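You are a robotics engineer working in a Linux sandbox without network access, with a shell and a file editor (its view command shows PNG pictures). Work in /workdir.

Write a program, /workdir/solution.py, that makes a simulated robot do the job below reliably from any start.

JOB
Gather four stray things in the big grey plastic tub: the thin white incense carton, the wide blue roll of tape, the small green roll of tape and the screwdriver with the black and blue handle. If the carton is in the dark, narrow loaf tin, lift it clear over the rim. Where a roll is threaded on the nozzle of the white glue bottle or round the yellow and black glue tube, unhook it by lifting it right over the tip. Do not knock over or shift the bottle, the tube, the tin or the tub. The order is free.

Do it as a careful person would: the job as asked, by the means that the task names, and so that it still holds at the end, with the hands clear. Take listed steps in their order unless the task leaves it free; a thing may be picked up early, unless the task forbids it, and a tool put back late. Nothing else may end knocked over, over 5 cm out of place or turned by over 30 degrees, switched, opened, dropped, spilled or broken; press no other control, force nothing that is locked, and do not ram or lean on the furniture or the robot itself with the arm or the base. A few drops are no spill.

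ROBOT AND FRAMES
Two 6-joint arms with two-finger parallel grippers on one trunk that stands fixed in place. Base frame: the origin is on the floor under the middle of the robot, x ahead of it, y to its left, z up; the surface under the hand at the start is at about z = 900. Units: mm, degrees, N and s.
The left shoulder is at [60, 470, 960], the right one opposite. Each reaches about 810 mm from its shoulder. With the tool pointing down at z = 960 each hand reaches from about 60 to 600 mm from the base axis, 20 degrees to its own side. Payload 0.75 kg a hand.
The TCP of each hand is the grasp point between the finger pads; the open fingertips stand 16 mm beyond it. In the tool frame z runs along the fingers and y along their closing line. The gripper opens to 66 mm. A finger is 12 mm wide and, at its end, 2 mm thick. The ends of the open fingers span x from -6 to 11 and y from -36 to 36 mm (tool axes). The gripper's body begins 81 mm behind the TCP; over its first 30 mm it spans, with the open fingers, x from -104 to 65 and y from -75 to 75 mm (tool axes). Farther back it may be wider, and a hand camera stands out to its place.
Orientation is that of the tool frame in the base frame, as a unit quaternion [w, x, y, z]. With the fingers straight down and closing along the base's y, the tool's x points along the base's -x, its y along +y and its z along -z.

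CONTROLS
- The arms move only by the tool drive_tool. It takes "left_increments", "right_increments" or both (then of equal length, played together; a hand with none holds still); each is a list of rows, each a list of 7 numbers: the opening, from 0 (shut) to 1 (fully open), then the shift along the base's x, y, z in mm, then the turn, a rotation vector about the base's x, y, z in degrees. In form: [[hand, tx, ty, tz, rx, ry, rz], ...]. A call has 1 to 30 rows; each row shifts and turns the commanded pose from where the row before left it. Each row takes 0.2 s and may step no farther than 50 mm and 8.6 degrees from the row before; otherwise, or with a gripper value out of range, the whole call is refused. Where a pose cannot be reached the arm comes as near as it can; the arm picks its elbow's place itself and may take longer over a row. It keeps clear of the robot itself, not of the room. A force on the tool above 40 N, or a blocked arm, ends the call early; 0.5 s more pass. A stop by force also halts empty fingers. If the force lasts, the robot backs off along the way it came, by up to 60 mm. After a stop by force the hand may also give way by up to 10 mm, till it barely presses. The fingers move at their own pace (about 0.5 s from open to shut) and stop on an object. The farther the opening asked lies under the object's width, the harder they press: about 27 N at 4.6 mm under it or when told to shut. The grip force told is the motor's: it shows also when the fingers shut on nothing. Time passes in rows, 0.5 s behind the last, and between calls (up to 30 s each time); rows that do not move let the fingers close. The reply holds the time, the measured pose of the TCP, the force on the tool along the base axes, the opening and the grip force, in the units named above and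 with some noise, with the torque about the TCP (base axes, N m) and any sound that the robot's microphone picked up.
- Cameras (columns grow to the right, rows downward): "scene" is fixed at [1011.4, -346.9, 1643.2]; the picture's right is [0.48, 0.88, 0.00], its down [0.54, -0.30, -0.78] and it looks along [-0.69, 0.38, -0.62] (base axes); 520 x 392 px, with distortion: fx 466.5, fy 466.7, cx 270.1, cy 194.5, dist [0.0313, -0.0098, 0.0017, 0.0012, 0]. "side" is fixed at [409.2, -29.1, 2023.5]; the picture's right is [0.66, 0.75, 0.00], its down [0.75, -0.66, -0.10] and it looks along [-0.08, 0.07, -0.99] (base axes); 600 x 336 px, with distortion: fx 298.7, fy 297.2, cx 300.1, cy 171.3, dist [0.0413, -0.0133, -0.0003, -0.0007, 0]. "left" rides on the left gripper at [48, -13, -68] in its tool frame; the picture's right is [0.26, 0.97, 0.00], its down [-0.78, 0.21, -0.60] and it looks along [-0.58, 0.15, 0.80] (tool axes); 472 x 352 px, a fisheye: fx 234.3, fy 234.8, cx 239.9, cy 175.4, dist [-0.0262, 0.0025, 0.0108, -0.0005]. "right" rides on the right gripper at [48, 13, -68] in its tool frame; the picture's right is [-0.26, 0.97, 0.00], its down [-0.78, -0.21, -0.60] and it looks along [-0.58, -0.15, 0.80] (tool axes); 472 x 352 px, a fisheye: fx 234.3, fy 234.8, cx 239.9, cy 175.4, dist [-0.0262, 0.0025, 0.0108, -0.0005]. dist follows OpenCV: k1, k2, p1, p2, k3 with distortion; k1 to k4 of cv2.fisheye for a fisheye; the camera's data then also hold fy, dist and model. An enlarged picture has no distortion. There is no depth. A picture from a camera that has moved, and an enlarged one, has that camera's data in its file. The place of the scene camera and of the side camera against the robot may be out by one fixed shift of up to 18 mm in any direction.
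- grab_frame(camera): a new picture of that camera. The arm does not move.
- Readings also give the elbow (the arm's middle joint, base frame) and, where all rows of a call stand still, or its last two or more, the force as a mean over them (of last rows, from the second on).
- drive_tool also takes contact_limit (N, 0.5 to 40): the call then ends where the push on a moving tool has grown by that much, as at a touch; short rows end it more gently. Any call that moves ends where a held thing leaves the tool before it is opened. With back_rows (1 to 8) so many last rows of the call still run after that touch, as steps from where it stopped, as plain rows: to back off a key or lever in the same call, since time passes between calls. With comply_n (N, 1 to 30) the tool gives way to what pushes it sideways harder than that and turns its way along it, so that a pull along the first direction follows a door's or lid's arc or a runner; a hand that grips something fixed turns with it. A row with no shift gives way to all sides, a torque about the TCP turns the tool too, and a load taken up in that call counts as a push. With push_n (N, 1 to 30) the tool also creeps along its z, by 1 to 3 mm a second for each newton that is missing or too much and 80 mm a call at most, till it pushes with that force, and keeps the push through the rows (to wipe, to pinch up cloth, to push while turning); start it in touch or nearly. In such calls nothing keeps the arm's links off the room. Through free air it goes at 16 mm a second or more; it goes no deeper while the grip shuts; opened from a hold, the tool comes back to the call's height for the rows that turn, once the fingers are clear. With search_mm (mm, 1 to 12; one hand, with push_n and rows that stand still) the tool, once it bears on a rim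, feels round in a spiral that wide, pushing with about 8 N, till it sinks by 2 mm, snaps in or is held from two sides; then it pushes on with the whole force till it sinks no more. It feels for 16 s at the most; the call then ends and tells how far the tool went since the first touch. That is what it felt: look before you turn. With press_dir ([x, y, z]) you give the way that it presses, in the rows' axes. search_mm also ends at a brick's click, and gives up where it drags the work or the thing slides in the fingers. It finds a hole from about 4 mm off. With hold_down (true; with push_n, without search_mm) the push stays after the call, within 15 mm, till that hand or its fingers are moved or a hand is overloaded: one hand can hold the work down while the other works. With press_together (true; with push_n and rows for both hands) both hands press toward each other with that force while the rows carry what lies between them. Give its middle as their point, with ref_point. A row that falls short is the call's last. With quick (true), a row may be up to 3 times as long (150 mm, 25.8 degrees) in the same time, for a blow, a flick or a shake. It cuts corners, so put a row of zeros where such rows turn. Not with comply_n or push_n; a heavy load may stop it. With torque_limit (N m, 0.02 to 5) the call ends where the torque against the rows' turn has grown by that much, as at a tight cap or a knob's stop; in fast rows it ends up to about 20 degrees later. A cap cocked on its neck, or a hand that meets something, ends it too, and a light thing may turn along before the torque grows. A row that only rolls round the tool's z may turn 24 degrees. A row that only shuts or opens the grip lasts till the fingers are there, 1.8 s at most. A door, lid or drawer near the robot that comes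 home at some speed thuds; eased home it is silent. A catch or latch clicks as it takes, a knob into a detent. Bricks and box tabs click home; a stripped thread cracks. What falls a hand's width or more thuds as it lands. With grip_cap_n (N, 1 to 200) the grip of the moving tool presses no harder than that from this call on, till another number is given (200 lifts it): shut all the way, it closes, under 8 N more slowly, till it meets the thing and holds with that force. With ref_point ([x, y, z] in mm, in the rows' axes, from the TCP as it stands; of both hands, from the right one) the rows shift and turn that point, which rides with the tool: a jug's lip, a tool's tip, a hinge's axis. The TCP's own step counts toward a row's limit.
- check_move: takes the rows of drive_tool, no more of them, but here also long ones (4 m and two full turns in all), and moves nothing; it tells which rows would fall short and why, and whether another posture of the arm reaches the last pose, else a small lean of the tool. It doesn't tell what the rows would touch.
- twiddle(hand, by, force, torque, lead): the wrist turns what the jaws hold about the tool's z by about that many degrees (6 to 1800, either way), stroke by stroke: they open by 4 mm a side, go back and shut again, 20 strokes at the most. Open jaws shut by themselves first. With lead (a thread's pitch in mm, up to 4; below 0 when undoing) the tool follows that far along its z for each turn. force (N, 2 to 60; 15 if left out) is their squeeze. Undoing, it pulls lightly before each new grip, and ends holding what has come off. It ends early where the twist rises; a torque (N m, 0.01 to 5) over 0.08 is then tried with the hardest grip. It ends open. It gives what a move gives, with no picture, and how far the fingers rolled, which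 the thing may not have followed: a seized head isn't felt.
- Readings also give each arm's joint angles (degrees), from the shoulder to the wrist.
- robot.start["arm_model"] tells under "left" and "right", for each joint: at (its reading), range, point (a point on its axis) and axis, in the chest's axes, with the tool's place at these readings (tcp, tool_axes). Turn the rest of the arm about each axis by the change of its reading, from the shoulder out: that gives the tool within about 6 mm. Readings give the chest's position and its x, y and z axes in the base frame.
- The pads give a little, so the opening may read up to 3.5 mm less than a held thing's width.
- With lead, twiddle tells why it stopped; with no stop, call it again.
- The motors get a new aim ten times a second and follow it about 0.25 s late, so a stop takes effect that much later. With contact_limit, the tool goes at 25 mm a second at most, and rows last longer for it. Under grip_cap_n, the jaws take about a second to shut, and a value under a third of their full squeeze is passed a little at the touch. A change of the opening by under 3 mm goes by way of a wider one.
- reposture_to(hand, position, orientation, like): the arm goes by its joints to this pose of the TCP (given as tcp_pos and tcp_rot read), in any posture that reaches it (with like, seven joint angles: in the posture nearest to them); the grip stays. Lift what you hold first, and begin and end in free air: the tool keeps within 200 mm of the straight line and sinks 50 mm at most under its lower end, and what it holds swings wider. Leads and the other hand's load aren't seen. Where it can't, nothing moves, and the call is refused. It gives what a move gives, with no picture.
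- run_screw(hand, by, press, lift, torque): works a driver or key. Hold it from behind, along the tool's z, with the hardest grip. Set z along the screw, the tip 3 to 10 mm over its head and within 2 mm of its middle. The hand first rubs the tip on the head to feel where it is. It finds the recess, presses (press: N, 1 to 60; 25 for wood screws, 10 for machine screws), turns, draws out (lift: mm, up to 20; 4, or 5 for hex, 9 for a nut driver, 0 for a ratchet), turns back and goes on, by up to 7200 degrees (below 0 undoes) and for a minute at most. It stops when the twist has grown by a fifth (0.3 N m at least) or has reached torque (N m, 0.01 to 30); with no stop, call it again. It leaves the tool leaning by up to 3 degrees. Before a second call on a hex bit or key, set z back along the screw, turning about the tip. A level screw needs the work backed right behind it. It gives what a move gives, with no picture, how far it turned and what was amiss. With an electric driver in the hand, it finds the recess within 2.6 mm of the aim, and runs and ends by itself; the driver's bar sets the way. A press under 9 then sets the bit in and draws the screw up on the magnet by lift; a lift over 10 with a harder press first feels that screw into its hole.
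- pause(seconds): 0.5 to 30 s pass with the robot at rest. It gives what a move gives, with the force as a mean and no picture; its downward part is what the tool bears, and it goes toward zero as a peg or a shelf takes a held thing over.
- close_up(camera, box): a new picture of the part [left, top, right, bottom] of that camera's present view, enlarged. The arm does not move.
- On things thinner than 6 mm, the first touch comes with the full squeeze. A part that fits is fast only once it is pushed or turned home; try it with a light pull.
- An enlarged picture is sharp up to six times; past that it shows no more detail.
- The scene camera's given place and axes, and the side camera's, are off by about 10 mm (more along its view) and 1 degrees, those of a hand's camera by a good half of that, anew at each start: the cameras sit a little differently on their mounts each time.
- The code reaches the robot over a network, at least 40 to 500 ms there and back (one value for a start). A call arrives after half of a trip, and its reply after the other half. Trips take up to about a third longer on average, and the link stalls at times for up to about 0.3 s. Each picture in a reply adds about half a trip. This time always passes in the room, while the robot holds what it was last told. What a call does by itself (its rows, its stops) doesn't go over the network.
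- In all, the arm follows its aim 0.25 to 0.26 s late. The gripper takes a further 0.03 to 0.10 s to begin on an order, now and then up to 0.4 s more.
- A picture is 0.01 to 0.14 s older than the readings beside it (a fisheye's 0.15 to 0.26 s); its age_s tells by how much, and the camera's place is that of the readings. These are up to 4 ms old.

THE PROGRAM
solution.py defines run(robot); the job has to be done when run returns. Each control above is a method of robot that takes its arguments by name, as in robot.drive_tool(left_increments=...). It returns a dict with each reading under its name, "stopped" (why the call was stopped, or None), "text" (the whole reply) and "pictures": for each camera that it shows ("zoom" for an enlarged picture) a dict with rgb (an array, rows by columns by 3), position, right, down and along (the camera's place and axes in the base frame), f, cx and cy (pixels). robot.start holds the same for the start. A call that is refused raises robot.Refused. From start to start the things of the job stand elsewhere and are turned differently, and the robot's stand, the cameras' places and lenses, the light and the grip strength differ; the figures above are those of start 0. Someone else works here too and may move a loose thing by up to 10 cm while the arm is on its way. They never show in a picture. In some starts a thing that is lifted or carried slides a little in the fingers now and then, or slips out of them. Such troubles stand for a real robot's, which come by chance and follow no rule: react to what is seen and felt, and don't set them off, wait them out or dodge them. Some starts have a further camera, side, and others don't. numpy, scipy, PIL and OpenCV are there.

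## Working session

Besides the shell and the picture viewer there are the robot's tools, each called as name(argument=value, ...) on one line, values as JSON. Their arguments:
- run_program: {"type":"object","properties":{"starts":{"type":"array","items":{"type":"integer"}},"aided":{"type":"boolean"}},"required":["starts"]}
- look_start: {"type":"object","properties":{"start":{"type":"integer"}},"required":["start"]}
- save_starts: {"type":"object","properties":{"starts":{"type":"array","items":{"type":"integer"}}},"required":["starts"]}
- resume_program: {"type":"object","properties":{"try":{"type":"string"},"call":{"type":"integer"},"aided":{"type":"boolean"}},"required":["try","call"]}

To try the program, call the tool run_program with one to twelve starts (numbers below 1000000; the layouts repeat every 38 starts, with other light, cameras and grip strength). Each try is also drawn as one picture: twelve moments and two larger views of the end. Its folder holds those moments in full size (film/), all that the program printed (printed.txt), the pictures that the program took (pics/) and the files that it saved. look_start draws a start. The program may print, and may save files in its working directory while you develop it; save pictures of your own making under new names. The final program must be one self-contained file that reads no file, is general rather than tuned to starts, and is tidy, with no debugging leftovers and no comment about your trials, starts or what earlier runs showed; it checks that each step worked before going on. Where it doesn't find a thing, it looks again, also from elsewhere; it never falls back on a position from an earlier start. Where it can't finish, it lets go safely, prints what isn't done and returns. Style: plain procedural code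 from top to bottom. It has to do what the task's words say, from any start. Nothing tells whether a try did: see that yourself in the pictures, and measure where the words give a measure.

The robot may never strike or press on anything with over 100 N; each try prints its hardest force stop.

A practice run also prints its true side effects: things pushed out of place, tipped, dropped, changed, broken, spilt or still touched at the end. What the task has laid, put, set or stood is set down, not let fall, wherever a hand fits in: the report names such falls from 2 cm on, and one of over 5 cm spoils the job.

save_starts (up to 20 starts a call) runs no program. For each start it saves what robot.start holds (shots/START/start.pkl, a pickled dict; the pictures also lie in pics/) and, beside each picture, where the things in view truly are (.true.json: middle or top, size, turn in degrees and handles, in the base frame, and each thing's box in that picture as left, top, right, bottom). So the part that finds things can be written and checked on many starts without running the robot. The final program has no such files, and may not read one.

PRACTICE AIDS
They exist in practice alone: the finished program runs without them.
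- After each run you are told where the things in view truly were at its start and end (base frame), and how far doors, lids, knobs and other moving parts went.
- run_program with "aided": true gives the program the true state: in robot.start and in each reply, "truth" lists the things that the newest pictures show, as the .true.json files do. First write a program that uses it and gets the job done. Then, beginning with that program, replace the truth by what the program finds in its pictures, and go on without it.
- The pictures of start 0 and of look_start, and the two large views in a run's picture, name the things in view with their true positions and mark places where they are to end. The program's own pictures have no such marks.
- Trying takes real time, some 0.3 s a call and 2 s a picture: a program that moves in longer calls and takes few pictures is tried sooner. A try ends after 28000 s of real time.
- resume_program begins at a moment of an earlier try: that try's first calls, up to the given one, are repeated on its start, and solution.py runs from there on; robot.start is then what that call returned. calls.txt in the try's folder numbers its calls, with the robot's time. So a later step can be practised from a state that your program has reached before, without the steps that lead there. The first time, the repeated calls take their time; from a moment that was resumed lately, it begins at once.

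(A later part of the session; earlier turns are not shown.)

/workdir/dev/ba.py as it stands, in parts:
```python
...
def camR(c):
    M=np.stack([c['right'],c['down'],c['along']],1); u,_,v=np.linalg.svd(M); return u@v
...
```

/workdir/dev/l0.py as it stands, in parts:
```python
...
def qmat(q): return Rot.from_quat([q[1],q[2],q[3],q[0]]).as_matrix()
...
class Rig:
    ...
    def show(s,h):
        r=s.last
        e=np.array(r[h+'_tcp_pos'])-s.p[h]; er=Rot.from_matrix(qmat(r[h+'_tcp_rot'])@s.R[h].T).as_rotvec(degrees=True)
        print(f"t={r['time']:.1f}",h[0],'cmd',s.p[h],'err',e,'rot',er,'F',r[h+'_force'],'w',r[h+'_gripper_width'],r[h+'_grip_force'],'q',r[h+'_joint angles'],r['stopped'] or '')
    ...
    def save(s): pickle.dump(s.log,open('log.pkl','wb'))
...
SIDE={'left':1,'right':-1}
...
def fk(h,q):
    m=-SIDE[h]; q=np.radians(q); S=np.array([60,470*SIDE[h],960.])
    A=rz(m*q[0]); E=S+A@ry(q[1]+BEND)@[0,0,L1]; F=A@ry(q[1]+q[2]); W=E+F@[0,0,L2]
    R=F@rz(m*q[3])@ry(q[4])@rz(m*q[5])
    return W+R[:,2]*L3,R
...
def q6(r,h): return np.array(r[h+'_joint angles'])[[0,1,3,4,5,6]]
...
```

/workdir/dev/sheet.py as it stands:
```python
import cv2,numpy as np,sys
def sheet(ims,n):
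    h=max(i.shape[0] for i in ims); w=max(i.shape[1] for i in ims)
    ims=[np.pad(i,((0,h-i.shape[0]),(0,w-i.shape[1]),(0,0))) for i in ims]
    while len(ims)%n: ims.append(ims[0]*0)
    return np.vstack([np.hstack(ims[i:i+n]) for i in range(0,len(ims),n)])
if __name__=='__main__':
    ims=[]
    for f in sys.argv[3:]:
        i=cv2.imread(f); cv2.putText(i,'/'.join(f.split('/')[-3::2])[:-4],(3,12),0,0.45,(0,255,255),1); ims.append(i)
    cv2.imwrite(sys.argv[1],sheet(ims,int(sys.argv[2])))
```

View /workdir/start0/pics/000_scene.png

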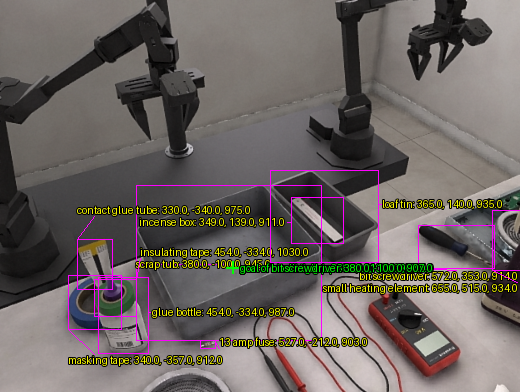

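```bash
cd /workdir && python3 - <<'E'
import pickle,cv2,numpy as np,sys
sys.path.insert(0,'dev')
from sheet import sheet
from l0 import *
L=pickle.load(open('runs/005_start9/log.pkl','rb'))
E=[e for e in L if e['kind']=='pic' and e['tag']=='r']
print(len(E))
ims=[]
for e in [x for x in E if x['cam']=='right'][:6]+[x for x in E if x['cam']=='left'][:6]:
    ims.append(e['pic']['rgb'][...,::-1].copy()); print(e['cam'],e['reply'][e['cam']+'_tcp_pos'],q6(e['reply'],e['cam']))
cv2.imwrite('view/a.png',sheet(ims,3))
print(E[0]['truth'][:2] if E[0]['truth'] else None)
print(L[0]['reply'].keys())
E
```

```text
72
right [310.4, -355.9, 1224.9] [ 24.4 -12.4  70.9   0.2 114.1 -13.8]
right [367.8, -418.2, 1296.8] [  9.8  -8.8  54.1  -0.3 109.2  26.7]
right [451.3, -386.9, 1207.3] [ 11.9 -11.6  81.8   0.1  73.   -0.2]
right [535.6, -405.0, 1147.5] [ 8.2  3.5 75.  -1.  68.7 87.1]
right [414.2, -388.8, 1153.9] [ 12.3 -17.7  96.1   1.1  70.3 -78.8]
right [325.3, -371.4, 1183.9] [ 20.1 -10.4  77.3   0.4 112.3 -38.6]
left [272.8, 145.2, 1202.7] [ 56.1  -2.1  66.7   1.3  95.4 -28. ]
left [426.6, 165.4, 1189.0] [ 39.    6.7  62.    1.7  80.4 -27.2]
left [396.7, 219.2, 1196.6] [ 36.9   7.7  54.7  -0.4 101.7  81.3]
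left [252.2, 254.1, 1195.5] [ 48.2 -23.   89.3   0.3  91.1  44.8]
left [334.1, 290.8, 1236.2] [ 32.4  -6.3  63.    1.4 108.7 -28.6]
left [460.0, 317.5, 1165.0] [ 20.4  24.2  34.6   1.1 122.9 -63.9]
[{'name': 'incense box', 'centre': [449.0, 195.0, 911.0], 'size': [26.0, 14.0, 172.0], 'yaw': -90.0, 'tilt': 90, 'foot_top_z': [904.0, 918.0]}, {'name': 'scrap tub', 'centre': [480.0, -50.0, 945.0], 'size': [300.0, 250.0, 90.0], 'yaw': -90.0, 'tilt': 0, 'foot_top_z': [900.0, 990.0]}]
dict_keys(['stopped', 'text', 'time', 'left_tcp_pos', 'left_tcp_rot', 'left_force', 'left_moment', 'left_gripper_width', 'left_grip_force', 'left_joint angles', 'left_elbow', 'right_tcp_pos', 'right_tcp_rot', 'right_force', 'right_moment', 'right_gripper_width', 'right_grip_force', 'right_joint angles', 'right_elbow', 'chest position', 'chest axes', 'truth', 'pictures', 'arm_model'])
```

View /workdir/view/a.png

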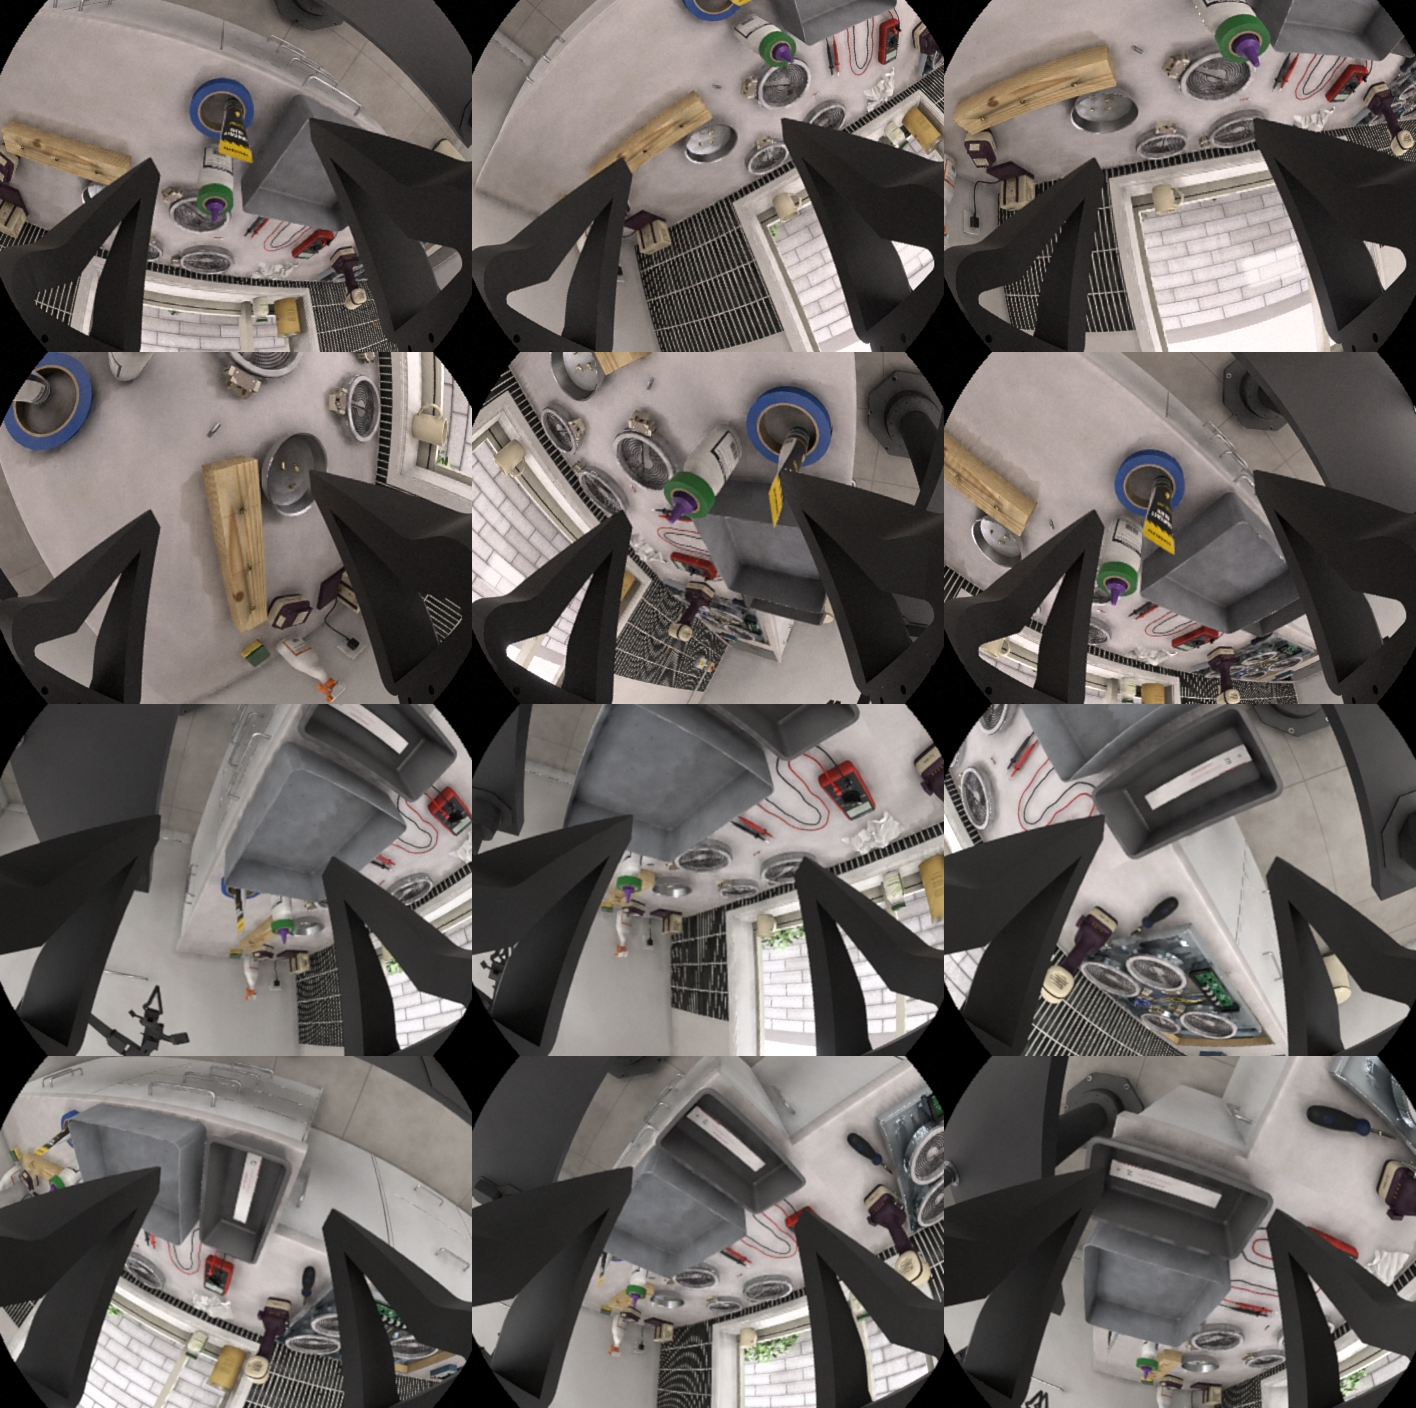

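```bash
cd /workdir && python3 - <<'E'
import pickle,cv2,numpy as np,sys
sys.path.insert(0,'dev')
from l0 import *
from ba import camR
np.set_printoptions(precision=4)
L=pickle.load(open('runs/005_start9/log.pkl','rb'))
E=[e for e in L if e['kind']=='pic' and e['tag']=='r']
print({k:v for k,v in E[0]['pic'].items() if k!='rgb'})
print(E[0]['reply']['text'])
for h in SIDE:
    o=[]
    for e in E:
        if e['cam']!=h: continue
        p,R=fk(h,q6(e['reply'],h)); p2=np.array(e['reply'][h+'_tcp_pos']); R2=qmat(e['reply'][h+'_tcp_rot'])
        o.append(np.r_[R.T@(e['pic']['position']-p),Rot.from_matrix(R.T@camR(e['pic'])).as_rotvec(degrees=True),R2.T@(e['pic']['position']-p2),Rot.from_matrix(R2.T@camR(e['pic'])).as_rotvec(degrees=True)])
    print(np.mean(o,0),np.std(o,0))
import json
for s in (0,1,2,3):
    d=pickle.load(open(f'shots/{s}/start.pkl','rb'))
    for h in SIDE:
        c=d['pictures'][h]; p2=np.array(d[h+'_tcp_pos']); R2=qmat(d[h+'_tcp_rot'])
        print(s,h,R2.T@(c['position']-p2),Rot.from_matrix(R2.T@camR(c)).as_rotvec(degrees=True),c['f'],c['fy'],c['cx'],c['cy'],c['dist'],c['rgb'].shape)
E
sed -n 1,200p runs/005_start9/calls.txt | head -20
```

```text
{'position': array([ 257.8, -379.2, 1286.5]), 'right': array([-0.3978,  0.9175,  0.0056]), 'down': array([0.6597, 0.2818, 0.6967]), 'along': array([ 0.6376,  0.2809, -0.7174]), 'f': 234.3, 'cx': 239.9, 'cy': 175.4, 'fy': 234.8, 'dist': array([-0.0262,  0.0025,  0.0108, -0.0005]), 'model': 'fisheye', 'age_s': 0.176}
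time: 109.8
left_tcp_pos: [263.7, 120.5, 1192.3]
left_tcp_rot: [-0.003, 0.001, 1.0, 0.003]
left_force: [-0.1, 0.6, 0.4]
left_moment: [-0.01, -0.03, -0.01]
left_gripper_width: 66.1
left_grip_force: 0.1
left_joint angles: [59.7, 20.4, 0.0, 34.7, 0.2, 125.4, 59.6]
left_elbow: [141.0, 330.8, 1220.1]
right_tcp_pos: [310.4, -355.9, 1224.9]
right_tcp_rot: [0.065, -0.327, 0.943, 0.008]
right_force: [1.2, 2.1, -8.6]
right_moment: [0.08, -0.39, -0.1]
right_gripper_width: 66.1
right_grip_force: 0.0
right_joint angles: [24.4, -12.4, 0.0, 70.9, 0.2, 114.1, -13.8]
right_elbow: [54.1, -472.9, 1266.1]
right joints allow a turn about the tool's z of: [190.0, -160.0]
chest position: [-0.0, -0.1, 960.1]
chest axes: [[1.0, 0.0, 0.0], [0.0, 1.0, 0.0], [0.0, 0.0, 1.0]]
[ 47.4724 -12.3255 -67.9117 -31.1859 -24.0111  72.4259  47.4967 -12.3243 -67.929  -31.1504 -23.971   72.4821] [0.4071 0.2898 0.2319 0.0439 0.0433 0.0403 0.3886 0.1977 0.1461 0.0563 0.0504 0.0459]
[ 47.317   12.474  -68.4555 -25.7212 -33.421  100.8764  47.3288  12.4159 -68.4989 -25.705  -33.372  100.8259] [0.3316 0.2962 0.255  0.0618 0.0519 0.0442 0.2557 0.2698 0.1722 0.0564 0.0637 0.0458]
0 left [ 47.209 -12.4   -68.018] [-31.1258 -23.9405  72.377 ] 234.3 234.8 239.9 175.4 [-0.0262  0.0025  0.0108 -0.0005] (352, 472, 3)
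0 right [ 47.7116  12.3511 -68.516 ] [-25.798  -33.4868 100.732 ] 234.3 234.8 239.9 175.4 [-0.0262  0.0025  0.0108 -0.0005] (352, 472, 3)
1 left [ 47.1334 -12.0698 -68.0429] [-31.0335 -24.0307  72.439 ] 234.3 234.8 239.9 175.4 [-0.0262  0.0025  0.0108 -0.0005] (352, 472, 3)
1 right [ 47.5626  12.1107 -68.816 ] [-25.5408 -33.2967 100.7302] 234.3 234.8 239.9 175.4 [-0.0262  0.0025  0.0108 -0.0005] (352, 472, 3)
2 left [ 47.0718 -13.0064 -68.0257] [-31.156  -23.9584  72.4003] 234.3 234.8 239.9 175.4 [-0.0262  0.0025  0.0108 -0.0005] (352, 472, 3)
2 right [ 47.6276  12.2567 -68.8456] [-25.7785 -33.361  100.7399] 234.3 234.8 239.9 175.4 [-0.0262  0.0025  0.0108 -0.0005] (352, 472, 3)
3 left [ 47.9342 -12.7684 -67.9395] [-31.1918 -24.11    72.468 ] 234.3 234.8 239.9 175.4 [-0.0262  0.0025  0.0108 -0.0005] (352, 472, 3)
3 right [ 47.6743  12.8143 -68.5414] [-25.7278 -33.3678 100.8203] 234.3 234.8 239.9 175.4 [-0.0262  0.0025  0.0108 -0.0005] (352, 472, 3)
1 3.8 s drive_tool
2 4.7 s drive_tool
3 4.8 s grab_frame
4 5.8 s drive_tool
5 5.8 s grab_frame
6 6.8 s drive_tool
7 6.9 s grab_frame
8 7.8 s drive_tool
9 7.9 s grab_frame
10 8.9 s drive_tool
11 8.9 s grab_frame
12 9.9 s drive_tool
13 10.0 s grab_frame
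14 11.0 s drive_tool
15 11.0 s grab_frame
16 12.0 s drive_tool
17 12.1 s grab_frame
18 13.1 s drive_tool
19 13.1 s grab_frame
20 14.1 s drive_tool
```

```bash
cd /workdir && mkdir -p src && cat > src/p0_head.py <<'E'
"""Gather the carton, both rolls of tape and the screwdriver in the grey tub.

The arms first look over the bench.  Those pictures show how the joints and the hand
cameras differ from their readings, and where everything stands.  Each thing is then looked
at from close by, picked up, set down on the floor of the tub and looked for there.
Units: mm, degrees, N.  Poses are true poses in the base frame unless they are called read.
"""
from types import SimpleNamespace as Record

import cv2
import numpy as np
from scipy.optimize import least_squares
from scipy.spatial.transform import Rotation

E
cat > src/p1_kin.py <<'E'
# ---------------------------------------------------------------- geometry of the arms

SIDE = {'left': 1, 'right': -1}
UPPER_ARM, FOREARM, WRIST, ELBOW_BEND = 305.85, 300.0, 199.74, 11.227
JOINT_LOW = np.array([-110, -75, 22, -60, 12, -168])
JOINT_HIGH = np.array([110, 66, 150, 60, 122, 168])
UP = np.array([0.0, 0.0, 1.0])


def unit(v):
    return v / (np.linalg.norm(v, axis=-1, keepdims=True) + 1e-12)


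def turn_y(angle):
    c, s = np.cos(np.radians(angle)), np.sin(np.radians(angle))
    return np.array([[c, 0, s], [0, 1, 0], [-s, 0, c]])


def turn_z(angle):
    c, s = np.cos(np.radians(angle)), np.sin(np.radians(angle))
    return np.array([[c, -s, 0], [s, c, 0], [0, 0, 1]])


def turn_by(vector):
    return Rotation.from_rotvec(vector, degrees=True).as_matrix()


def turn_between(before, after):
    return Rotation.from_matrix(after @ before.T).as_rotvec(degrees=True)


def heading(v):
    return np.degrees(np.arctan2(v[1], v[0]))


def wrap(angle, period=360):
    return (angle + period / 2) % period - period / 2


def shoulder(hand):
    return np.array([60.0, 470.0 * SIDE[hand], 960.0])


def tool_axes(yaw, tilt=0, spin=0):
    """Fingers down, leaning by tilt toward the heading yaw, spun about their own line."""
    return turn_z(yaw) @ turn_y(-tilt) @ turn_z(spin) @ np.diag([-1.0, 1.0, -1.0])


def arm_points(hand, q):
    """Elbow, wrist, TCP and tool axes at the six joint angles q."""
    sense = -SIDE[hand]
    waist = turn_z(sense * q[0])
    elbow = shoulder(hand) + waist @ turn_y(q[1] + ELBOW_BEND)[:, 2] * UPPER_ARM
    forearm = waist @ turn_y(q[1] + q[2])
    wrist = elbow + forearm[:, 2] * FOREARM
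    axes = forearm @ turn_z(sense * q[3]) @ turn_y(q[4]) @ turn_z(sense * q[5])
    return elbow, wrist, wrist + axes[:, 2] * WRIST, axes


def tool_pose(hand, q):
    return arm_points(hand, q)[2:]


def joints_for(hand, tcp, axes):
    """Joint angles, elbow up, that give this pose."""
    sense = -SIDE[hand]
    wrist = tcp - axes[:, 2] * WRIST - shoulder(hand)
    cosine = (wrist @ wrist - UPPER_ARM ** 2 - FOREARM ** 2) / (2 * UPPER_ARM * FOREARM)
    bend = np.arccos(np.clip(cosine, -1, 1))
    lean = (np.arctan2(np.hypot(*wrist[:2]), wrist[2])
            - np.arctan2(FOREARM * np.sin(bend), UPPER_ARM + FOREARM * np.cos(bend)))
    bend, lean = np.degrees([bend, lean])
    rest = (turn_z(heading(wrist)) @ turn_y(lean + bend)).T @ axes
    return np.array([sense * heading(wrist), lean - ELBOW_BEND, bend + ELBOW_BEND,
                     sense * heading(rest[:2, 2]), np.degrees(np.arccos(np.clip(rest[2, 2], -1, 1))),
                     sense * heading([-rest[2, 0], rest[2, 1]])])


def in_range(q):
    return bool(np.all(q > JOINT_LOW) and np.all(q < JOINT_HIGH))


def read_joints(reply, hand):
    return np.array(reply[hand + '_joint angles'], float)[[0, 1, 3, 4, 5, 6]]


E
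cat > src/p3_cam.py <<'E'
# ---------------------------------------------------------------- pictures and self-calibration

# Spread of an arm's unknown errors: six joint offsets, then shift and turn of its camera.
ERROR_SPREAD = np.array([0.4, 0.6, 0.4, 3.0, 1.0, 1.5, 5, 5, 5, 0.5, 0.5, 0.5])


def pixel_rays(lens, pixels):
    """Unit rays, in the camera's axes, through these pixels."""
    x = (np.asarray(pixels, float) - lens.centre) / lens.focal
    if lens.fisheye is None:
        return unit(np.concatenate([x, np.ones_like(x[..., :1])], -1))
    radius = np.linalg.norm(x, axis=-1, keepdims=True) + 1e-9
    angle = radius
    for _ in range(8):
        angle = radius / np.polyval([*lens.fisheye[::-1], 1], angle ** 2)
    return np.concatenate([x * np.sin(angle) / radius, np.cos(angle)], -1)


def project(view, points):
    """Pixels at which a view shows these points."""
    v = (np.asarray(points, float) - view.eye) @ view.axes
    if view.lens.fisheye is None:
        return v[..., :2] / np.maximum(v[..., 2:], 1e-3) * view.lens.focal + view.lens.centre
    radius = np.linalg.norm(v[..., :2], axis=-1, keepdims=True) + 1e-9
    angle = np.arctan2(radius, v[..., 2:])
    bent = angle * np.polyval([*view.lens.fisheye[::-1], 1], angle ** 2)
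    return v[..., :2] / radius * bent * view.lens.focal + view.lens.centre


def make_view(picture, hand, reply):
    """A hand camera's picture, with the camera's place as read, in the tool frame."""
    q = read_joints(reply, hand)
    tcp, tool = tool_pose(hand, q)
    left, _, right = np.linalg.svd(np.stack([picture[k] for k in ('right', 'down', 'along')], 1))
    lens = Record(centre=np.array([picture['cx'], picture['cy']]),
                  focal=np.array([picture['f'], picture.get('fy', picture['f'])]),
                  fisheye=np.array(picture['dist']) if picture.get('model') == 'fisheye' else None)
    return Record(hand=hand, q=q, lens=lens, rgb=np.asarray(picture['rgb']),
                  opening=reply[hand + '_gripper_width'],
                  mount=tool.T @ (picture['position'] - tcp), mount_axes=tool.T @ left @ right)


def place_view(view, errors):
    view.tcp, view.tool = tool_pose(view.hand, view.q + errors[:6])
    view.eye = view.tcp + view.tool @ (view.mount + errors[6:9])
    view.axes = view.tool @ turn_by(errors[9:]) @ view.mount_axes


def free_pixels(views):
    """Pixels of a hand's camera that show the room: the rest is dark in every view."""
    bright = np.percentile([cv2.GaussianBlur(v.rgb.max(2), (0, 0), 1) for v in views], 90, axis=0)
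    free = bright > 0.55 * np.percentile(bright, 75)
    return cv2.erode(free.astype(np.uint8), np.ones((5, 5))) > 0


def find_features(view):
    grey = cv2.cvtColor(view.rgb, cv2.COLOR_RGB2GRAY)
    inner = cv2.erode(view.free.astype(np.uint8), np.ones((7, 7)))
    sift = cv2.SIFT_create(1200, 3, 0.012, 10, 1.6, cv2.CV_32F, True)
    spots, marks = sift.detectAndCompute(grey, inner)
    if marks is None:
        view.rays, view.marks = np.zeros((0, 3)), np.zeros((0, 128), np.float32)
        return
    view.rays = pixel_rays(view.lens, [s.pt for s in spots])
    view.marks = np.sqrt(marks / (marks.sum(1, keepdims=True) + 1e-6))


def epipolar_miss(eye_a, ray_a, eye_b, ray_b):
    """Angle in degrees by which two rays miss each other."""
    base = unit(eye_b - eye_a)
    across_a, across_b = np.cross(base, ray_a), np.cross(base, ray_b)
    size = np.sqrt((across_a ** 2).sum(-1) + (across_b ** 2).sum(-1) + 1e-6)
    return np.degrees((across_a * ray_b).sum(-1) / size)


def match_views(a, b):
    """Rays, in each camera's axes, to the features that both views show."""
    if min(len(a.marks), len(b.marks)) < 10:
        return np.zeros((0, 6))
    distance = 1 - a.marks @ b.marks.T
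    best, (nearest, second) = distance.argmin(1), np.partition(distance, 1, axis=1)[:, :2].T
    sure = (nearest < 0.6 * second) & (distance.argmin(0)[best] == np.arange(len(best)))
    rays_a, rays_b = a.rays[sure], b.rays[best[sure]]
    near = np.abs(epipolar_miss(a.eye, rays_a @ a.axes.T, b.eye, rays_b @ b.axes.T)) < 8
    return np.hstack([rays_a, rays_b])[near]


def calibrate(rig, scales=(3, 1.5, 0.7, 0.3, 0.15, 0.1, 0.1)):
    """Fit both arms' errors so that the rays to like features meet; give the share that do."""
    views = rig.views
    first = np.concatenate([np.full(len(m), i) for i, _, m in rig.matches])
    second = np.concatenate([np.full(len(m), j) for _, j, m in rig.matches])
    rays = np.vstack([m for _, _, m in rig.matches])
    spread = np.tile(ERROR_SPREAD, 2)

    def misses(x):
        for view in views:
            place_view(view, x[:12] if view.hand == 'left' else x[12:])
        eyes, axes = np.array([v.eye for v in views]), np.array([v.axes for v in views])
        return epipolar_miss(eyes[first], np.einsum('nij,nj->ni', axes[first], rays[:, :3]),
                             eyes[second], np.einsum('nij,nj->ni', axes[second], rays[:, 3:]))

    x = np.concatenate([rig.errors['left'], rig.errors['right']])
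    for scale in scales:
        miss = misses(x)
        slope = np.stack([(misses(x + step) - miss) * 100 for step in np.diag(spread) / 100], 1)
        step = np.zeros(24)
        for _ in range(6):
            weight = 1 / (1 + ((miss + slope @ step) / scale) ** 2) ** 2 / max(scale, 0.3) ** 2
            step = -np.linalg.solve(slope.T @ (slope * weight[:, None]) + np.eye(24),
                                    slope.T @ (weight * miss) + x / spread)
        x = x + step * spread
    rig.errors = {'left': x[:12], 'right': x[12:]}
    return np.mean(np.abs(misses(x)) < 0.25)


E
cat > dev/t_cal.py <<'E'
import sys,pickle,time
exec(''.join(open('src/'+f).read() for f in('p0_head.py','p1_kin.py','p3_cam.py')))
np.set_printoptions(precision=2, suppress=True, linewidth=200)
REF={'0':{'right':[0,-0.72,0.09,-1.26,0.98,-1.01,-6.2,-3.2,7.7,-0.4,0.4,-0.07],'left':[0,-0.17,-0.03,-1.47,0.37,1.96,4.5,-6.3,-4.2,-0.63,0.74,-0.12]},
'9':{'right':[0,0.05,0.38,2.89,0.26,-0.6,0.2,4.3,3.7,-0.1,-0.61,-0.09],'left':[0,0.83,-0.33,4.19,0.79,-0.02,-4.6,-1,7.7,-0.44,-0.74,0.02]}}
for st in '09':
    L=pickle.load(open(f'runs/005_start{st}/log.pkl','rb'))
    E=[e for e in L if e['kind']=='pic' and e['tag']=='r']
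    V=[make_view(e['pic'],e['cam'],e['reply']) for e in E]
    t=time.time()
    for h in SIDE:
        m=free_pixels([v for v in V if v.hand==h])
        for v in V:
            if v.hand==h: v.free=m; find_features(v); place_view(v,np.zeros(12))
    M={(i,j):match_views(V[i],V[j]) for i in range(len(V)) for j in range(i)}
    print('feat',np.mean([len(v.rays) for v in V]),time.time()-t)
    rng=np.random.default_rng(0)
    for n in (36,18,18,12,12,12,12,8,8,8):
        I=sorted(list(rng.choice(36,n,replace=False))+list(36+rng.choice(36,n,replace=False)))
        rig=Record(views=[V[i] for i in I],errors={h:np.zeros(12) for h in SIDE},matches=[(a,b,M[I[a],I[b]]) for a in range(len(I)) for b in range(a) if len(M[I[a],I[b]])>=12])
        t=time.time(); s=calibrate(rig)
        if n==36: full=dict(rig.errors); print(REF[st]); print(full)
        out=[]
        for h in SIDE:
            q=joints_for(h,np.array([450,200*SIDE[h],920.]),tool_axes(-30*SIDE[h],15))
            out+=[tool_pose(h,q+rig.errors[h][:6])[0]-tool_pose(h,q+full[h][:6])[0],(rig.errors[h]-full[h])[6:9]]
        print(n,sum(len(m[2]) for m in rig.matches),round(s,2),round(time.time()-t,1),*out)
    pickle.dump(full,open(f'runs/005_start{st}/cal.pkl','wb'))
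E
python3 dev/t_cal.py
```

```text
feat 946.2916666666666 17.01719880104065
{'right': [0, -0.72, 0.09, -1.26, 0.98, -1.01, -6.2, -3.2, 7.7, -0.4, 0.4, -0.07], 'left': [0, -0.17, -0.03, -1.47, 0.37, 1.96, 4.5, -6.3, -4.2, -0.63, 0.74, -0.12]}
{'left': array([ 0.44, -0.42,  0.01, -1.49,  0.48,  1.89,  4.39, -6.18, -3.74, -0.59,  0.67, -0.17]), 'right': array([ 0.46, -0.5 , -0.05, -1.14,  0.95, -1.05, -6.48, -3.3 ,  7.87, -0.37,  0.42, -0.11])}
36 56449 0.65 2.5 [0. 0. 0.] [0. 0. 0.] [0. 0. 0.] [0. 0. 0.]
18 12340 0.65 0.7 [1.76 2.76 0.66] [-0.02  0.53  0.63] [ 2.23 -2.85 -0.48] [-0.08 -0.2  -0.89]
18 12836 0.64 0.7 [0.41 1.62 0.28] [ 0.29 -0.2   1.46] [ 1.15 -2.09 -1.07] [-0.17 -0.12 -0.32]
12 6170 0.62 0.4 [2.31 2.96 0.05] [0.73 0.87 0.98] [ 1.61 -2.8  -1.62] [ 0.24  0.79 -1.46]
12 5366 0.62 0.4 [ 1.54  3.15 -0.74] [-0.27  0.11  1.03] [ 1.98 -2.71 -1.27] [-0.61 -0.07 -2.17]
12 7141 0.64 0.4 [1.86 3.05 1.03] [ 0.16  0.49 -0.48] [ 1.78 -3.17 -0.95] [-0.62  0.92 -0.23]
12 5789 0.64 0.4 [ 1.56  2.23 -0.68] [0.06 0.99 0.13] [ 2.51 -3.06 -0.53] [ 0.58  0.51 -0.41]
8 2202 0.6 0.2 [ 1.19  2.93 -0.65] [-0.53  1.48  0.53] [ 2.09 -2.7  -4.21] [ 0.73  0.38 -1.55]
8 2418 0.65 0.2 [ 1.85  2.97 -1.46] [0.67 1.21 1.32] [ 1.88 -2.9  -3.74] [-0.08  1.03 -1.68]
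8 2649 0.66 0.2 [ 1.75  3.12 -2.09] [ 1.48  2.36 -0.1 ] [ 2.4  -3.02 -2.65] [ 0.14  0.35 -1.  ]
feat 956.8472222222222 12.74491834640503
{'right': [0, 0.05, 0.38, 2.89, 0.26, -0.6, 0.2, 4.3, 3.7, -0.1, -0.61, -0.09], 'left': [0, 0.83, -0.33, 4.19, 0.79, -0.02, -4.6, -1, 7.7, -0.44, -0.74, 0.02]}
{'left': array([-1.55,  0.33, -0.18,  4.18,  0.78, -0.04, -4.19, -0.92,  8.82, -0.44, -0.79,  0.01]), 'right': array([-0.96,  0.32,  0.14,  2.93,  0.32, -0.54, -0.23,  3.9 ,  3.43, -0.12, -0.57, -0.09])}
36 59275 0.61 2.6 [0. 0. 0.] [0. 0. 0.] [0. 0. 0.] [0. 0. 0.]
18 12608 0.62 0.7 [-4.54 -6.18 -0.14] [0.08 0.42 0.2 ] [-0.67  1.02 -0.47] [-0.1  -0.06 -0.91]
18 13524 0.61 0.8 [-3.89 -5.49  2.  ] [-0.09 -0.17 -0.09] [0.07 1.13 0.95] [ 0.04  0.06 -0.5 ]
12 6965 0.58 0.4 [-6.75 -9.19  1.05] [-0.82  0.04 -0.22] [-3.34  5.63 -0.2 ] [-0.08  0.42  0.3 ]
12 5487 0.6 0.4 [-6.21 -9.33  1.1 ] [-0.59  0.11 -0.83] [-3.43  6.16  0.71] [0.27 0.35 0.05]
12 6971 0.61 0.5 [-7.71 -9.31  1.51] [-0.18  0.4  -1.06] [-2.7   4.75 -0.13] [-0.19 -0.13  0.35]
12 6090 0.58 0.4 [-7.51 -9.38  0.34] [-1.13  0.23 -0.25] [-4.73  5.69 -0.45] [0.49 0.15 0.11]
8 2604 0.56 0.2 [ -6.87 -10.32   0.26] [-1.15  0.7  -1.48] [-3.49  6.51  0.76] [-0.52  0.7  -1.75]
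8 2479 0.58 0.2 [-7.4  -9.6   0.25] [-1.38  0.08 -6.6 ] [-4.37  7.67  1.23] [-0.46  0.1  -2.87]
8 2956 0.56 0.2 [ -8.02 -10.21   1.83] [-0.63  0.38 -4.09] [-3.65  5.92  2.59] [-0.34 -0.21 -0.6 ]
```

```bash
cd /workdir && cat > dev/t_cal2.py <<'E'
import sys,pickle,time
exec(''.join(open('src/'+f).read() for f in('p0_head.py','p1_kin.py','p3_cam.py')))
np.set_printoptions(precision=2, suppress=True, linewidth=200)
sys.path.insert(0,'dev'); from sheet import sheet
ims=[]
for st in '09':
    L=pickle.load(open(f'runs/005_start{st}/log.pkl','rb')); cal=pickle.load(open(f'runs/005_start{st}/cal.pkl','rb'))
    E=[e for e in L if e['kind']=='pic' and e['tag']=='r']
    V=[make_view(e['pic'],e['cam'],e['reply']) for e in E]
    for h in SIDE:
        m=free_pixels([v for v in V if v.hand==h][:12])
        for v in V:
            if v.hand==h: v.free=m; find_features(v); place_view(v,cal[h])
    allm=[]
    for k in (0,2,38):
        im=V[k].rgb[...,::-1].copy(); im[~V[k].free]//=3; im[~V[k].free,0]+=80
        for j in range(len(V)):
            if j==k: continue
            M=match_views(V[k],V[j])
            if len(M)<12: continue
            e=epipolar_miss(V[k].eye,M[:,:3]@V[k].axes.T,V[j].eye,M[:,3:]@V[j].axes.T); allm.append(e)
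            for p,x in zip(project(V[k],V[k].eye+M[:,:3]@V[k].axes.T),e): cv2.circle(im,(int(p[0]),int(p[1])),1,(0,255,0) if abs(x)<.25 else (0,0,255),-1)
        ims.append(im)
    print(np.percentile(np.abs(np.concatenate(allm)),[10,25,50,60,70,80,90,95]))
cv2.imwrite('view/a.png',sheet(ims,3))
E
python3 dev/t_cal2.py
```

```text
[0.02 0.05 0.12 0.18 0.31 0.72 2.81 5.15]
[0.02 0.05 0.14 0.21 0.38 0.99 3.67 5.69]
```

View /workdir/view/a.png

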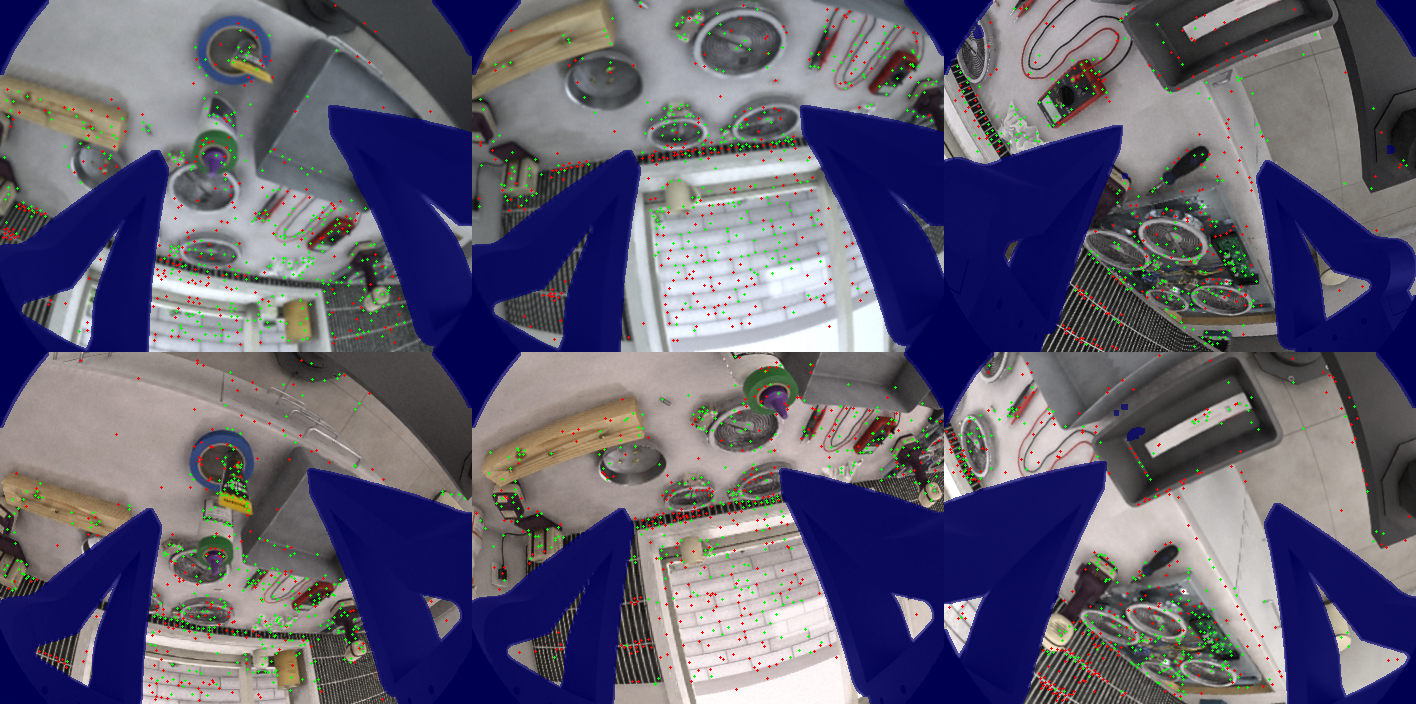

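```bash
cd /workdir && python3 - <<'E'
s=open('src/p3_cam.py').read()
a=s.index('def free_pixels'); 
s=s[:a]+'''def free_pixels(views):
    """Pixels of a hand's camera that show the room: the rest is dark in every view."""
    bright = np.percentile([cv2.GaussianBlur(v.rgb.max(2), (0, 0), 1) for v in views], 90, axis=0)
    _, patches = cv2.connectedComponents((bright < 0.55 * np.percentile(bright, 75)).astype(np.uint8))
    at_border = np.unique(np.concatenate([patches[-1], patches[:, 0], patches[:, -1]]))
    free = ~np.isin(patches, at_border[at_border > 0])
    return cv2.erode(free.astype(np.uint8), np.ones((5, 5))) > 0


def find_features(view):
    grey = cv2.cvtColor(view.rgb, cv2.COLOR_RGB2GRAY)
    inner = cv2.erode(view.free.astype(np.uint8), np.ones((7, 7)))
    sift = cv2.SIFT_create(1200, 3, 0.012, 10, 1.6, cv2.CV_32F, True)
    spots, marks = sift.detectAndCompute(grey, inner)
    marks = np.zeros((0, 128), np.float32) if marks is None else marks
    view.rays = pixel_rays(view.lens, np.reshape([s.pt for s in spots], (-1, 2)))
    view.marks = np.sqrt(marks / (marks.sum(1, keepdims=True) + 1e-6))


def match_views(a, b):
    """Pairs of feature numbers that look alike in two views."""
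    if min(len(a.marks), len(b.marks)) < 10:
        return np.zeros((0, 2), int)
    distance = 1 - a.marks @ b.marks.T
    best, (nearest, second) = distance.argmin(1), np.partition(distance, 1, axis=1)[:, :2].T
    sure = (nearest < 0.6 * second) & (distance.argmin(0)[best] == np.arange(len(best)))
    return np.stack([np.flatnonzero(sure), best[sure]], 1)


def epipolar_miss(eye_a, ray_a, eye_b, ray_b):
    """Angle by which two rays miss each other."""
    base = unit(eye_b - eye_a)
    across_a, across_b = np.cross(base, ray_a), np.cross(base, ray_b)
    size = np.sqrt((across_a ** 2).sum(-1) + (across_b ** 2).sum(-1) + 1e-6)
    return np.degrees((across_a * ray_b).sum(-1, keepdims=True) / size[:, None])


def meeting_points(eyes, rays, track, weight):
    """For each track the point nearest to its rays."""
    across = (np.eye(3) - rays[:, :, None] * rays[:, None, :]) * weight[:, None, None]
    adder = csr_matrix((np.ones(len(track)), (track, np.arange(len(track)))))
    left = (adder @ across.reshape(-1, 9)).reshape(-1, 3, 3) + 1e-9 * np.eye(3)
    return np.linalg.solve(left, (adder @ np.einsum('nij,nj->ni', across, eyes))[..., None])[..., 0]


def robust_step(misses, x, spread, scale, noise):
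    """One step of a fit that discounts misses beyond scale; x is expected within spread of 0."""
    miss = misses(x)
    slope = np.stack([(misses(x + step) - miss) * 100 for step in np.diag(spread) / 100], -1)
    flat, step = slope.reshape(-1, len(x)), np.zeros(len(x))
    for _ in range(6):
        size = ((miss + slope @ step) ** 2).sum(1) / scale ** 2
        weight = np.repeat(1 / (noise * (1 + size)) ** 2, miss.shape[1])
        step = -np.linalg.solve(flat.T @ (flat * weight[:, None]) + np.eye(len(x)),
                                flat.T @ (weight * miss.ravel()) + x / spread)
    return x + step * spread


def calibrate(rig):
    """Fit both arms' errors so that the rays to like features meet, and keep those points."""
    views, spread = rig.views, np.tile(ERROR_SPREAD, 2)
    starts = np.cumsum([0] + [len(v.rays) for v in views])
    owner = np.repeat(np.arange(len(views)), np.diff(starts))
    rays = np.vstack([v.rays for v in views])
    first, second = np.vstack([pairs + starts[[i, j]] for i, j, pairs in rig.matches]).T

    def sights(x, *groups):
        for view in views:
            place_view(view, x[:12] if view.hand == 'left' else x[12:])
        eyes, axes = np.array([v.eye for v in views]), np.array([v.axes for v in views])
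        return [part for group in groups for part in
                (eyes[owner[group]], np.einsum('nij,nj->ni', axes[owner[group]], rays[group]))]

    def pair_misses(x):
        return epipolar_miss(*sights(x, first, second))

    def track_misses(x):
        eyes, lines = sights(x, seen)
        return np.degrees(unit(meeting_points(eyes, lines, track, weight)[track] - eyes) - lines)

    x = np.concatenate([rig.errors['left'], rig.errors['right']])
    for scale in (3, 1.5, 0.7, 0.3, 0.2):
        x = robust_step(pair_misses, x, spread, scale, max(scale, 0.3))
    good = np.abs(pair_misses(x)[:, 0]) < 0.3
    links = csr_matrix((np.ones(good.sum()), (first[good], second[good])), shape=(len(rays),) * 2)
    family = connected_components(links, directed=False)[1]
    seen = np.flatnonzero(np.bincount(family)[family] >= 3)
    track = np.unique(family[seen], return_inverse=True)[1]
    weight = np.ones(len(seen))
    for scale in (1, 0.5, 0.3, 0.3, 0.25, 0.25):
        for _ in range(2):
            eyes, lines = sights(x, seen)
            to_point = meeting_points(eyes, lines, track, weight)[track] - eyes
            miss = np.degrees(np.linalg.norm(unit(to_point) - lines, axis=1))
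            weight = 1e5 / (1e4 + (to_point ** 2).sum(1)) / (1 + (miss / scale) ** 2) ** 2
        x = robust_step(track_misses, x, spread, scale, 0.15)
    rig.errors = {'left': x[:12], 'right': x[12:]}
    eyes, lines = sights(x, seen)
    good = miss < 0.3
    count = np.bincount(track, good)
    mean_line = np.stack([np.bincount(track, good * c) for c in lines.T], 1) / np.maximum(count, 1)[:, None]
    sure = (count >= 3) & (np.linalg.norm(mean_line, axis=1) < np.cos(np.radians(4)))
    rig.points = meeting_points(eyes, lines, track, weight)[sure]
    return {hand: int(sum(views[i].hand == hand for i in owner[seen[good]])) for hand in SIDE}


'''
open('src/p3_cam.py','w').write(s)
s=open('src/p0_head.py').read()
s=s.replace("from scipy.spatial.transform","from scipy.sparse import csr_matrix\nfrom scipy.sparse.csgraph import connected_components\nfrom scipy.spatial.transform")
open('src/p0_head.py','w').write(s)
E
cat > dev/t_cal.py <<'E'
import sys,pickle,time
exec(''.join(open('src/'+f).read() for f in('p0_head.py','p1_kin.py','p3_cam.py')))
np.set_printoptions(precision=2, suppress=True, linewidth=200)
def e2e(h,true,est,v0,P=None):
    P=np.array([450,200*SIDE[h],920.]) if P is None else P
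    eyes=[];rays=[]
    for d,sp in (([-40,40,150],0),([-40,-40,150],0),([0,0,220],50)):
        q=joints_for(h,P+d,tool_axes(-30*SIDE[h],15,sp)); v=Record(**vars(v0)); v.q=q
        place_view(v,true); r=unit(P-v.eye)@v.axes; place_view(v,est); eyes.append(v.eye); rays.append(v.axes@r)
    X=meeting_points(np.array(eyes),np.array(rays),np.zeros(3,int),np.ones(3))[0]
    q=joints_for(h,X,tool_axes(-30*SIDE[h],15))-est[:6]
    return tool_pose(h,q+true[:6])[0]-P
if __name__=='__main__':
  for st in '09':
    L=pickle.load(open(f'runs/005_start{st}/log.pkl','rb'))
    E=[e for e in L if e['kind']=='pic' and e['tag']=='r']
    V=[make_view(e['pic'],e['cam'],e['reply']) for e in E]
    t=time.time()
    for h in SIDE:
        m=free_pixels([v for v in V if v.hand==h])
        for v in V:
            if v.hand==h: v.free=m; find_features(v); place_view(v,np.zeros(12))
    M={(i,j):match_views(V[i],V[j]) for i in range(len(V)) for j in range(i)}
    rng=np.random.default_rng(0)
    for n in (36,18,18,12,12,12,12,8,8,8):
        I=sorted(list(rng.choice(36,n,replace=False))+list(36+rng.choice(36,n,replace=False)))
        rig=Record(views=[V[i] for i in I],errors={h:np.zeros(12) for h in SIDE},matches=[(a,b,M[I[a],I[b]]) for a in range(len(I)) for b in range(a) if len(M[I[a],I[b]])>=12])
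        t=time.time(); s=calibrate(rig)
        if n==36: full=dict(rig.errors); print(full); pts=rig.points
        out=[]
        for h in SIDE:
            out+=[(rig.errors[h]-full[h])[[0,1,2,4]],e2e(h,full[h],rig.errors[h],[v for v in V if v.hand==h][0])]
        P=rig.points; k=(abs(P[:,2]-900)<8)&(P[:,0]>300)&(P[:,0]<900)&(abs(P[:,1])<700)
        print(n,s,len(P),round(time.time()-t,1),*out,np.percentile(P[k,2],[25,50]))
    pickle.dump(full,open(f'runs/005_start{st}/cal.pkl','wb')); np.save(f'runs/005_start{st}/pts.npy',pts)
E
python3 dev/t_cal.py
```

```text
{'left': array([ 0.44, -0.38, -0.01, -1.5 ,  0.49,  1.88,  4.22, -6.05, -3.9 , -0.57,  0.71, -0.16]), 'right': array([ 0.48, -0.37, -0.11, -1.14,  0.98, -1.04, -6.46, -3.27,  7.66, -0.37,  0.42, -0.15])}
36 {'left': 6511, 'right': 6890} 1337 4.3 [0. 0. 0. 0.] [ 0. -0. -0.] [0. 0. 0. 0.] [ 0.  0. -0.] [902.53 905.  ]
18 {'left': 2086, 'right': 2246} 551 1.2 [ 0.04 -0.08 -0.09  0.15] [-0.51  0.36 -0.2 ] [-0.07  0.01 -0.03 -0.01] [-0.01  0.01  0.18] [903.79 905.28]
18 {'left': 2216, 'right': 2148} 600 1.1 [-0.24 -0.22 -0.03  0.19] [-0.45  0.04 -1.16] [ 0.25 -0.18  0.21 -0.13] [ 0.42  0.25 -0.41] [901.92 904.43]
12 {'left': 882, 'right': 1192} 289 0.6 [-0.06 -0.2   0.01  0.13] [-0.29  0.68 -0.81] [ 0.13 -0.03  0.1  -0.08] [ 0.12  0.52 -0.01] [904.65 905.46]
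12 {'left': 868, 'right': 1007} 250 0.6 [-0.15 -0.1   0.01  0.15] [-0.35 -0.13 -1.3 ] [ 0.06  0.01  0.07 -0.06] [-0.11  0.15  0.39] [903.24 904.95]
12 {'left': 1073, 'right': 1466} 330 0.7 [-0.03 -0.21 -0.14  0.25] [-1.29  0.36 -0.01] [-0.03 -0.18  0.17 -0.06] [ 0.39  0.34 -0.1 ] [905.84 906.67]
12 {'left': 1164, 'right': 1048} 294 0.6 [-0.17  0.15 -0.31  0.21] [-1.07  0.46  0.68] [ 0.18  0.04 -0.03 -0.02] [ 0.13  0.02 -0.23] [903.41 904.7 ]
8 {'left': 364, 'right': 348} 128 0.3 [-0.21 -0.29 -0.03  0.43] [-0.94  0.68  1.28] [-0.02  0.2  -0.11 -0.07] [ 0.41 -0.08  0.34] [901.49 904.13]
8 {'left': 401, 'right': 534} 151 0.3 [-0.14  0.07  0.05  0.03] [-0.14 -0.09 -0.62] [ 0.07 -0.1   0.35 -0.21] [ 0.42  0.6  -0.73] [903.35 905.88]
8 {'left': 540, 'right': 466} 190 0.3 [-0.01  0.06  0.11 -0.  ] [-0.38  0.47  0.67] [ 0.04  0.18  0.06 -0.09] [0.18 0.23 1.06] [902.59 904.9 ]
{'left': array([-1.57,  0.31, -0.2 ,  4.17,  0.78, -0.08, -4.13, -0.88,  8.68, -0.44, -0.81, -0.04]), 'right': array([-0.97,  0.24,  0.07,  2.98,  0.4 , -0.56, -0.29,  3.84,  3.33, -0.12, -0.58, -0.12])}
36 {'left': 6855, 'right': 6173} 1246 4.2 [0. 0. 0. 0.] [ 0. -0. -0.] [0. 0. 0. 0.] [ 0.  0. -0.] [897.23 901.45]
18 {'left': 2095, 'right': 2118} 506 1.2 [-0.05 -0.08  0.04 -0.02] [ 0.04 -0.07 -0.18] [ 0.07 -0.08  0.06 -0.05] [ 0.17 -0.08  0.1 ] [897.31 900.76]
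18 {'left': 2466, 'right': 2001} 556 1.3 [-0.05 -0.19 -0.19  0.25] [-0.6   0.49  0.73] [-0.01  0.   -0.28  0.19] [-0.59 -0.45  0.36] [899.89 902.42]
12 {'left': 940, 'right': 1247} 305 0.7 [ 0.31 -0.26  0.33 -0.23] [ 1.4   0.03 -1.72] [ 0.06  0.08 -0.11 -0.05] [-0.09  0.55 -1.08] [897.14 900.01]
12 {'left': 912, 'right': 990} 243 0.6 [ 0.28 -0.13  0.17 -0.21] [ 0.75 -0.38 -0.57] [ 0.06  0.01  0.08 -0.23] [ 0.48  0.46 -2.12] [895.13 900.58]
12 {'left': 1022, 'right': 1445} 306 0.7 [-0.16 -0.31  0.28 -0.02] [-0.35 -0.29 -1.05] [-0.1   0.21 -0.09 -0.08] [ 0.03  0.51 -0.49] [896.75 900.67]
12 {'left': 1103, 'right': 971} 274 0.6 [ 0.21 -0.1  -0.08  0.14] [-0.27  0.2  -0.12] [-0.09 -0.27  0.43 -0.17] [ 0.5   0.27 -0.72] [897.55 900.02]
8 {'left': 502, 'right': 350} 136 0.4 [ 0.24 -0.12  0.13 -0.11] [0.68 0.14 0.49] [-0.14  0.03 -0.17  0.04] [-0.41 -0.17  0.43] [899.27 900.64]
8 {'left': 360, 'right': 404} 115 0.3 [ 0.14 -0.04  0.08 -0.18] [0.41 0.31 2.37] [ 0.4   0.2  -0.37  0.14] [-1.88  0.18  4.2 ] [897.89 902.36]
8 {'left': 527, 'right': 414} 150 0.4 [ 0.19 -0.8   0.49  0.01] [ 0.8   0.4  -0.59] [ 0.36 -0.37  0.09 -0.03] [ 0.41 -0.27 -0.78] [901.04 903.53]
```

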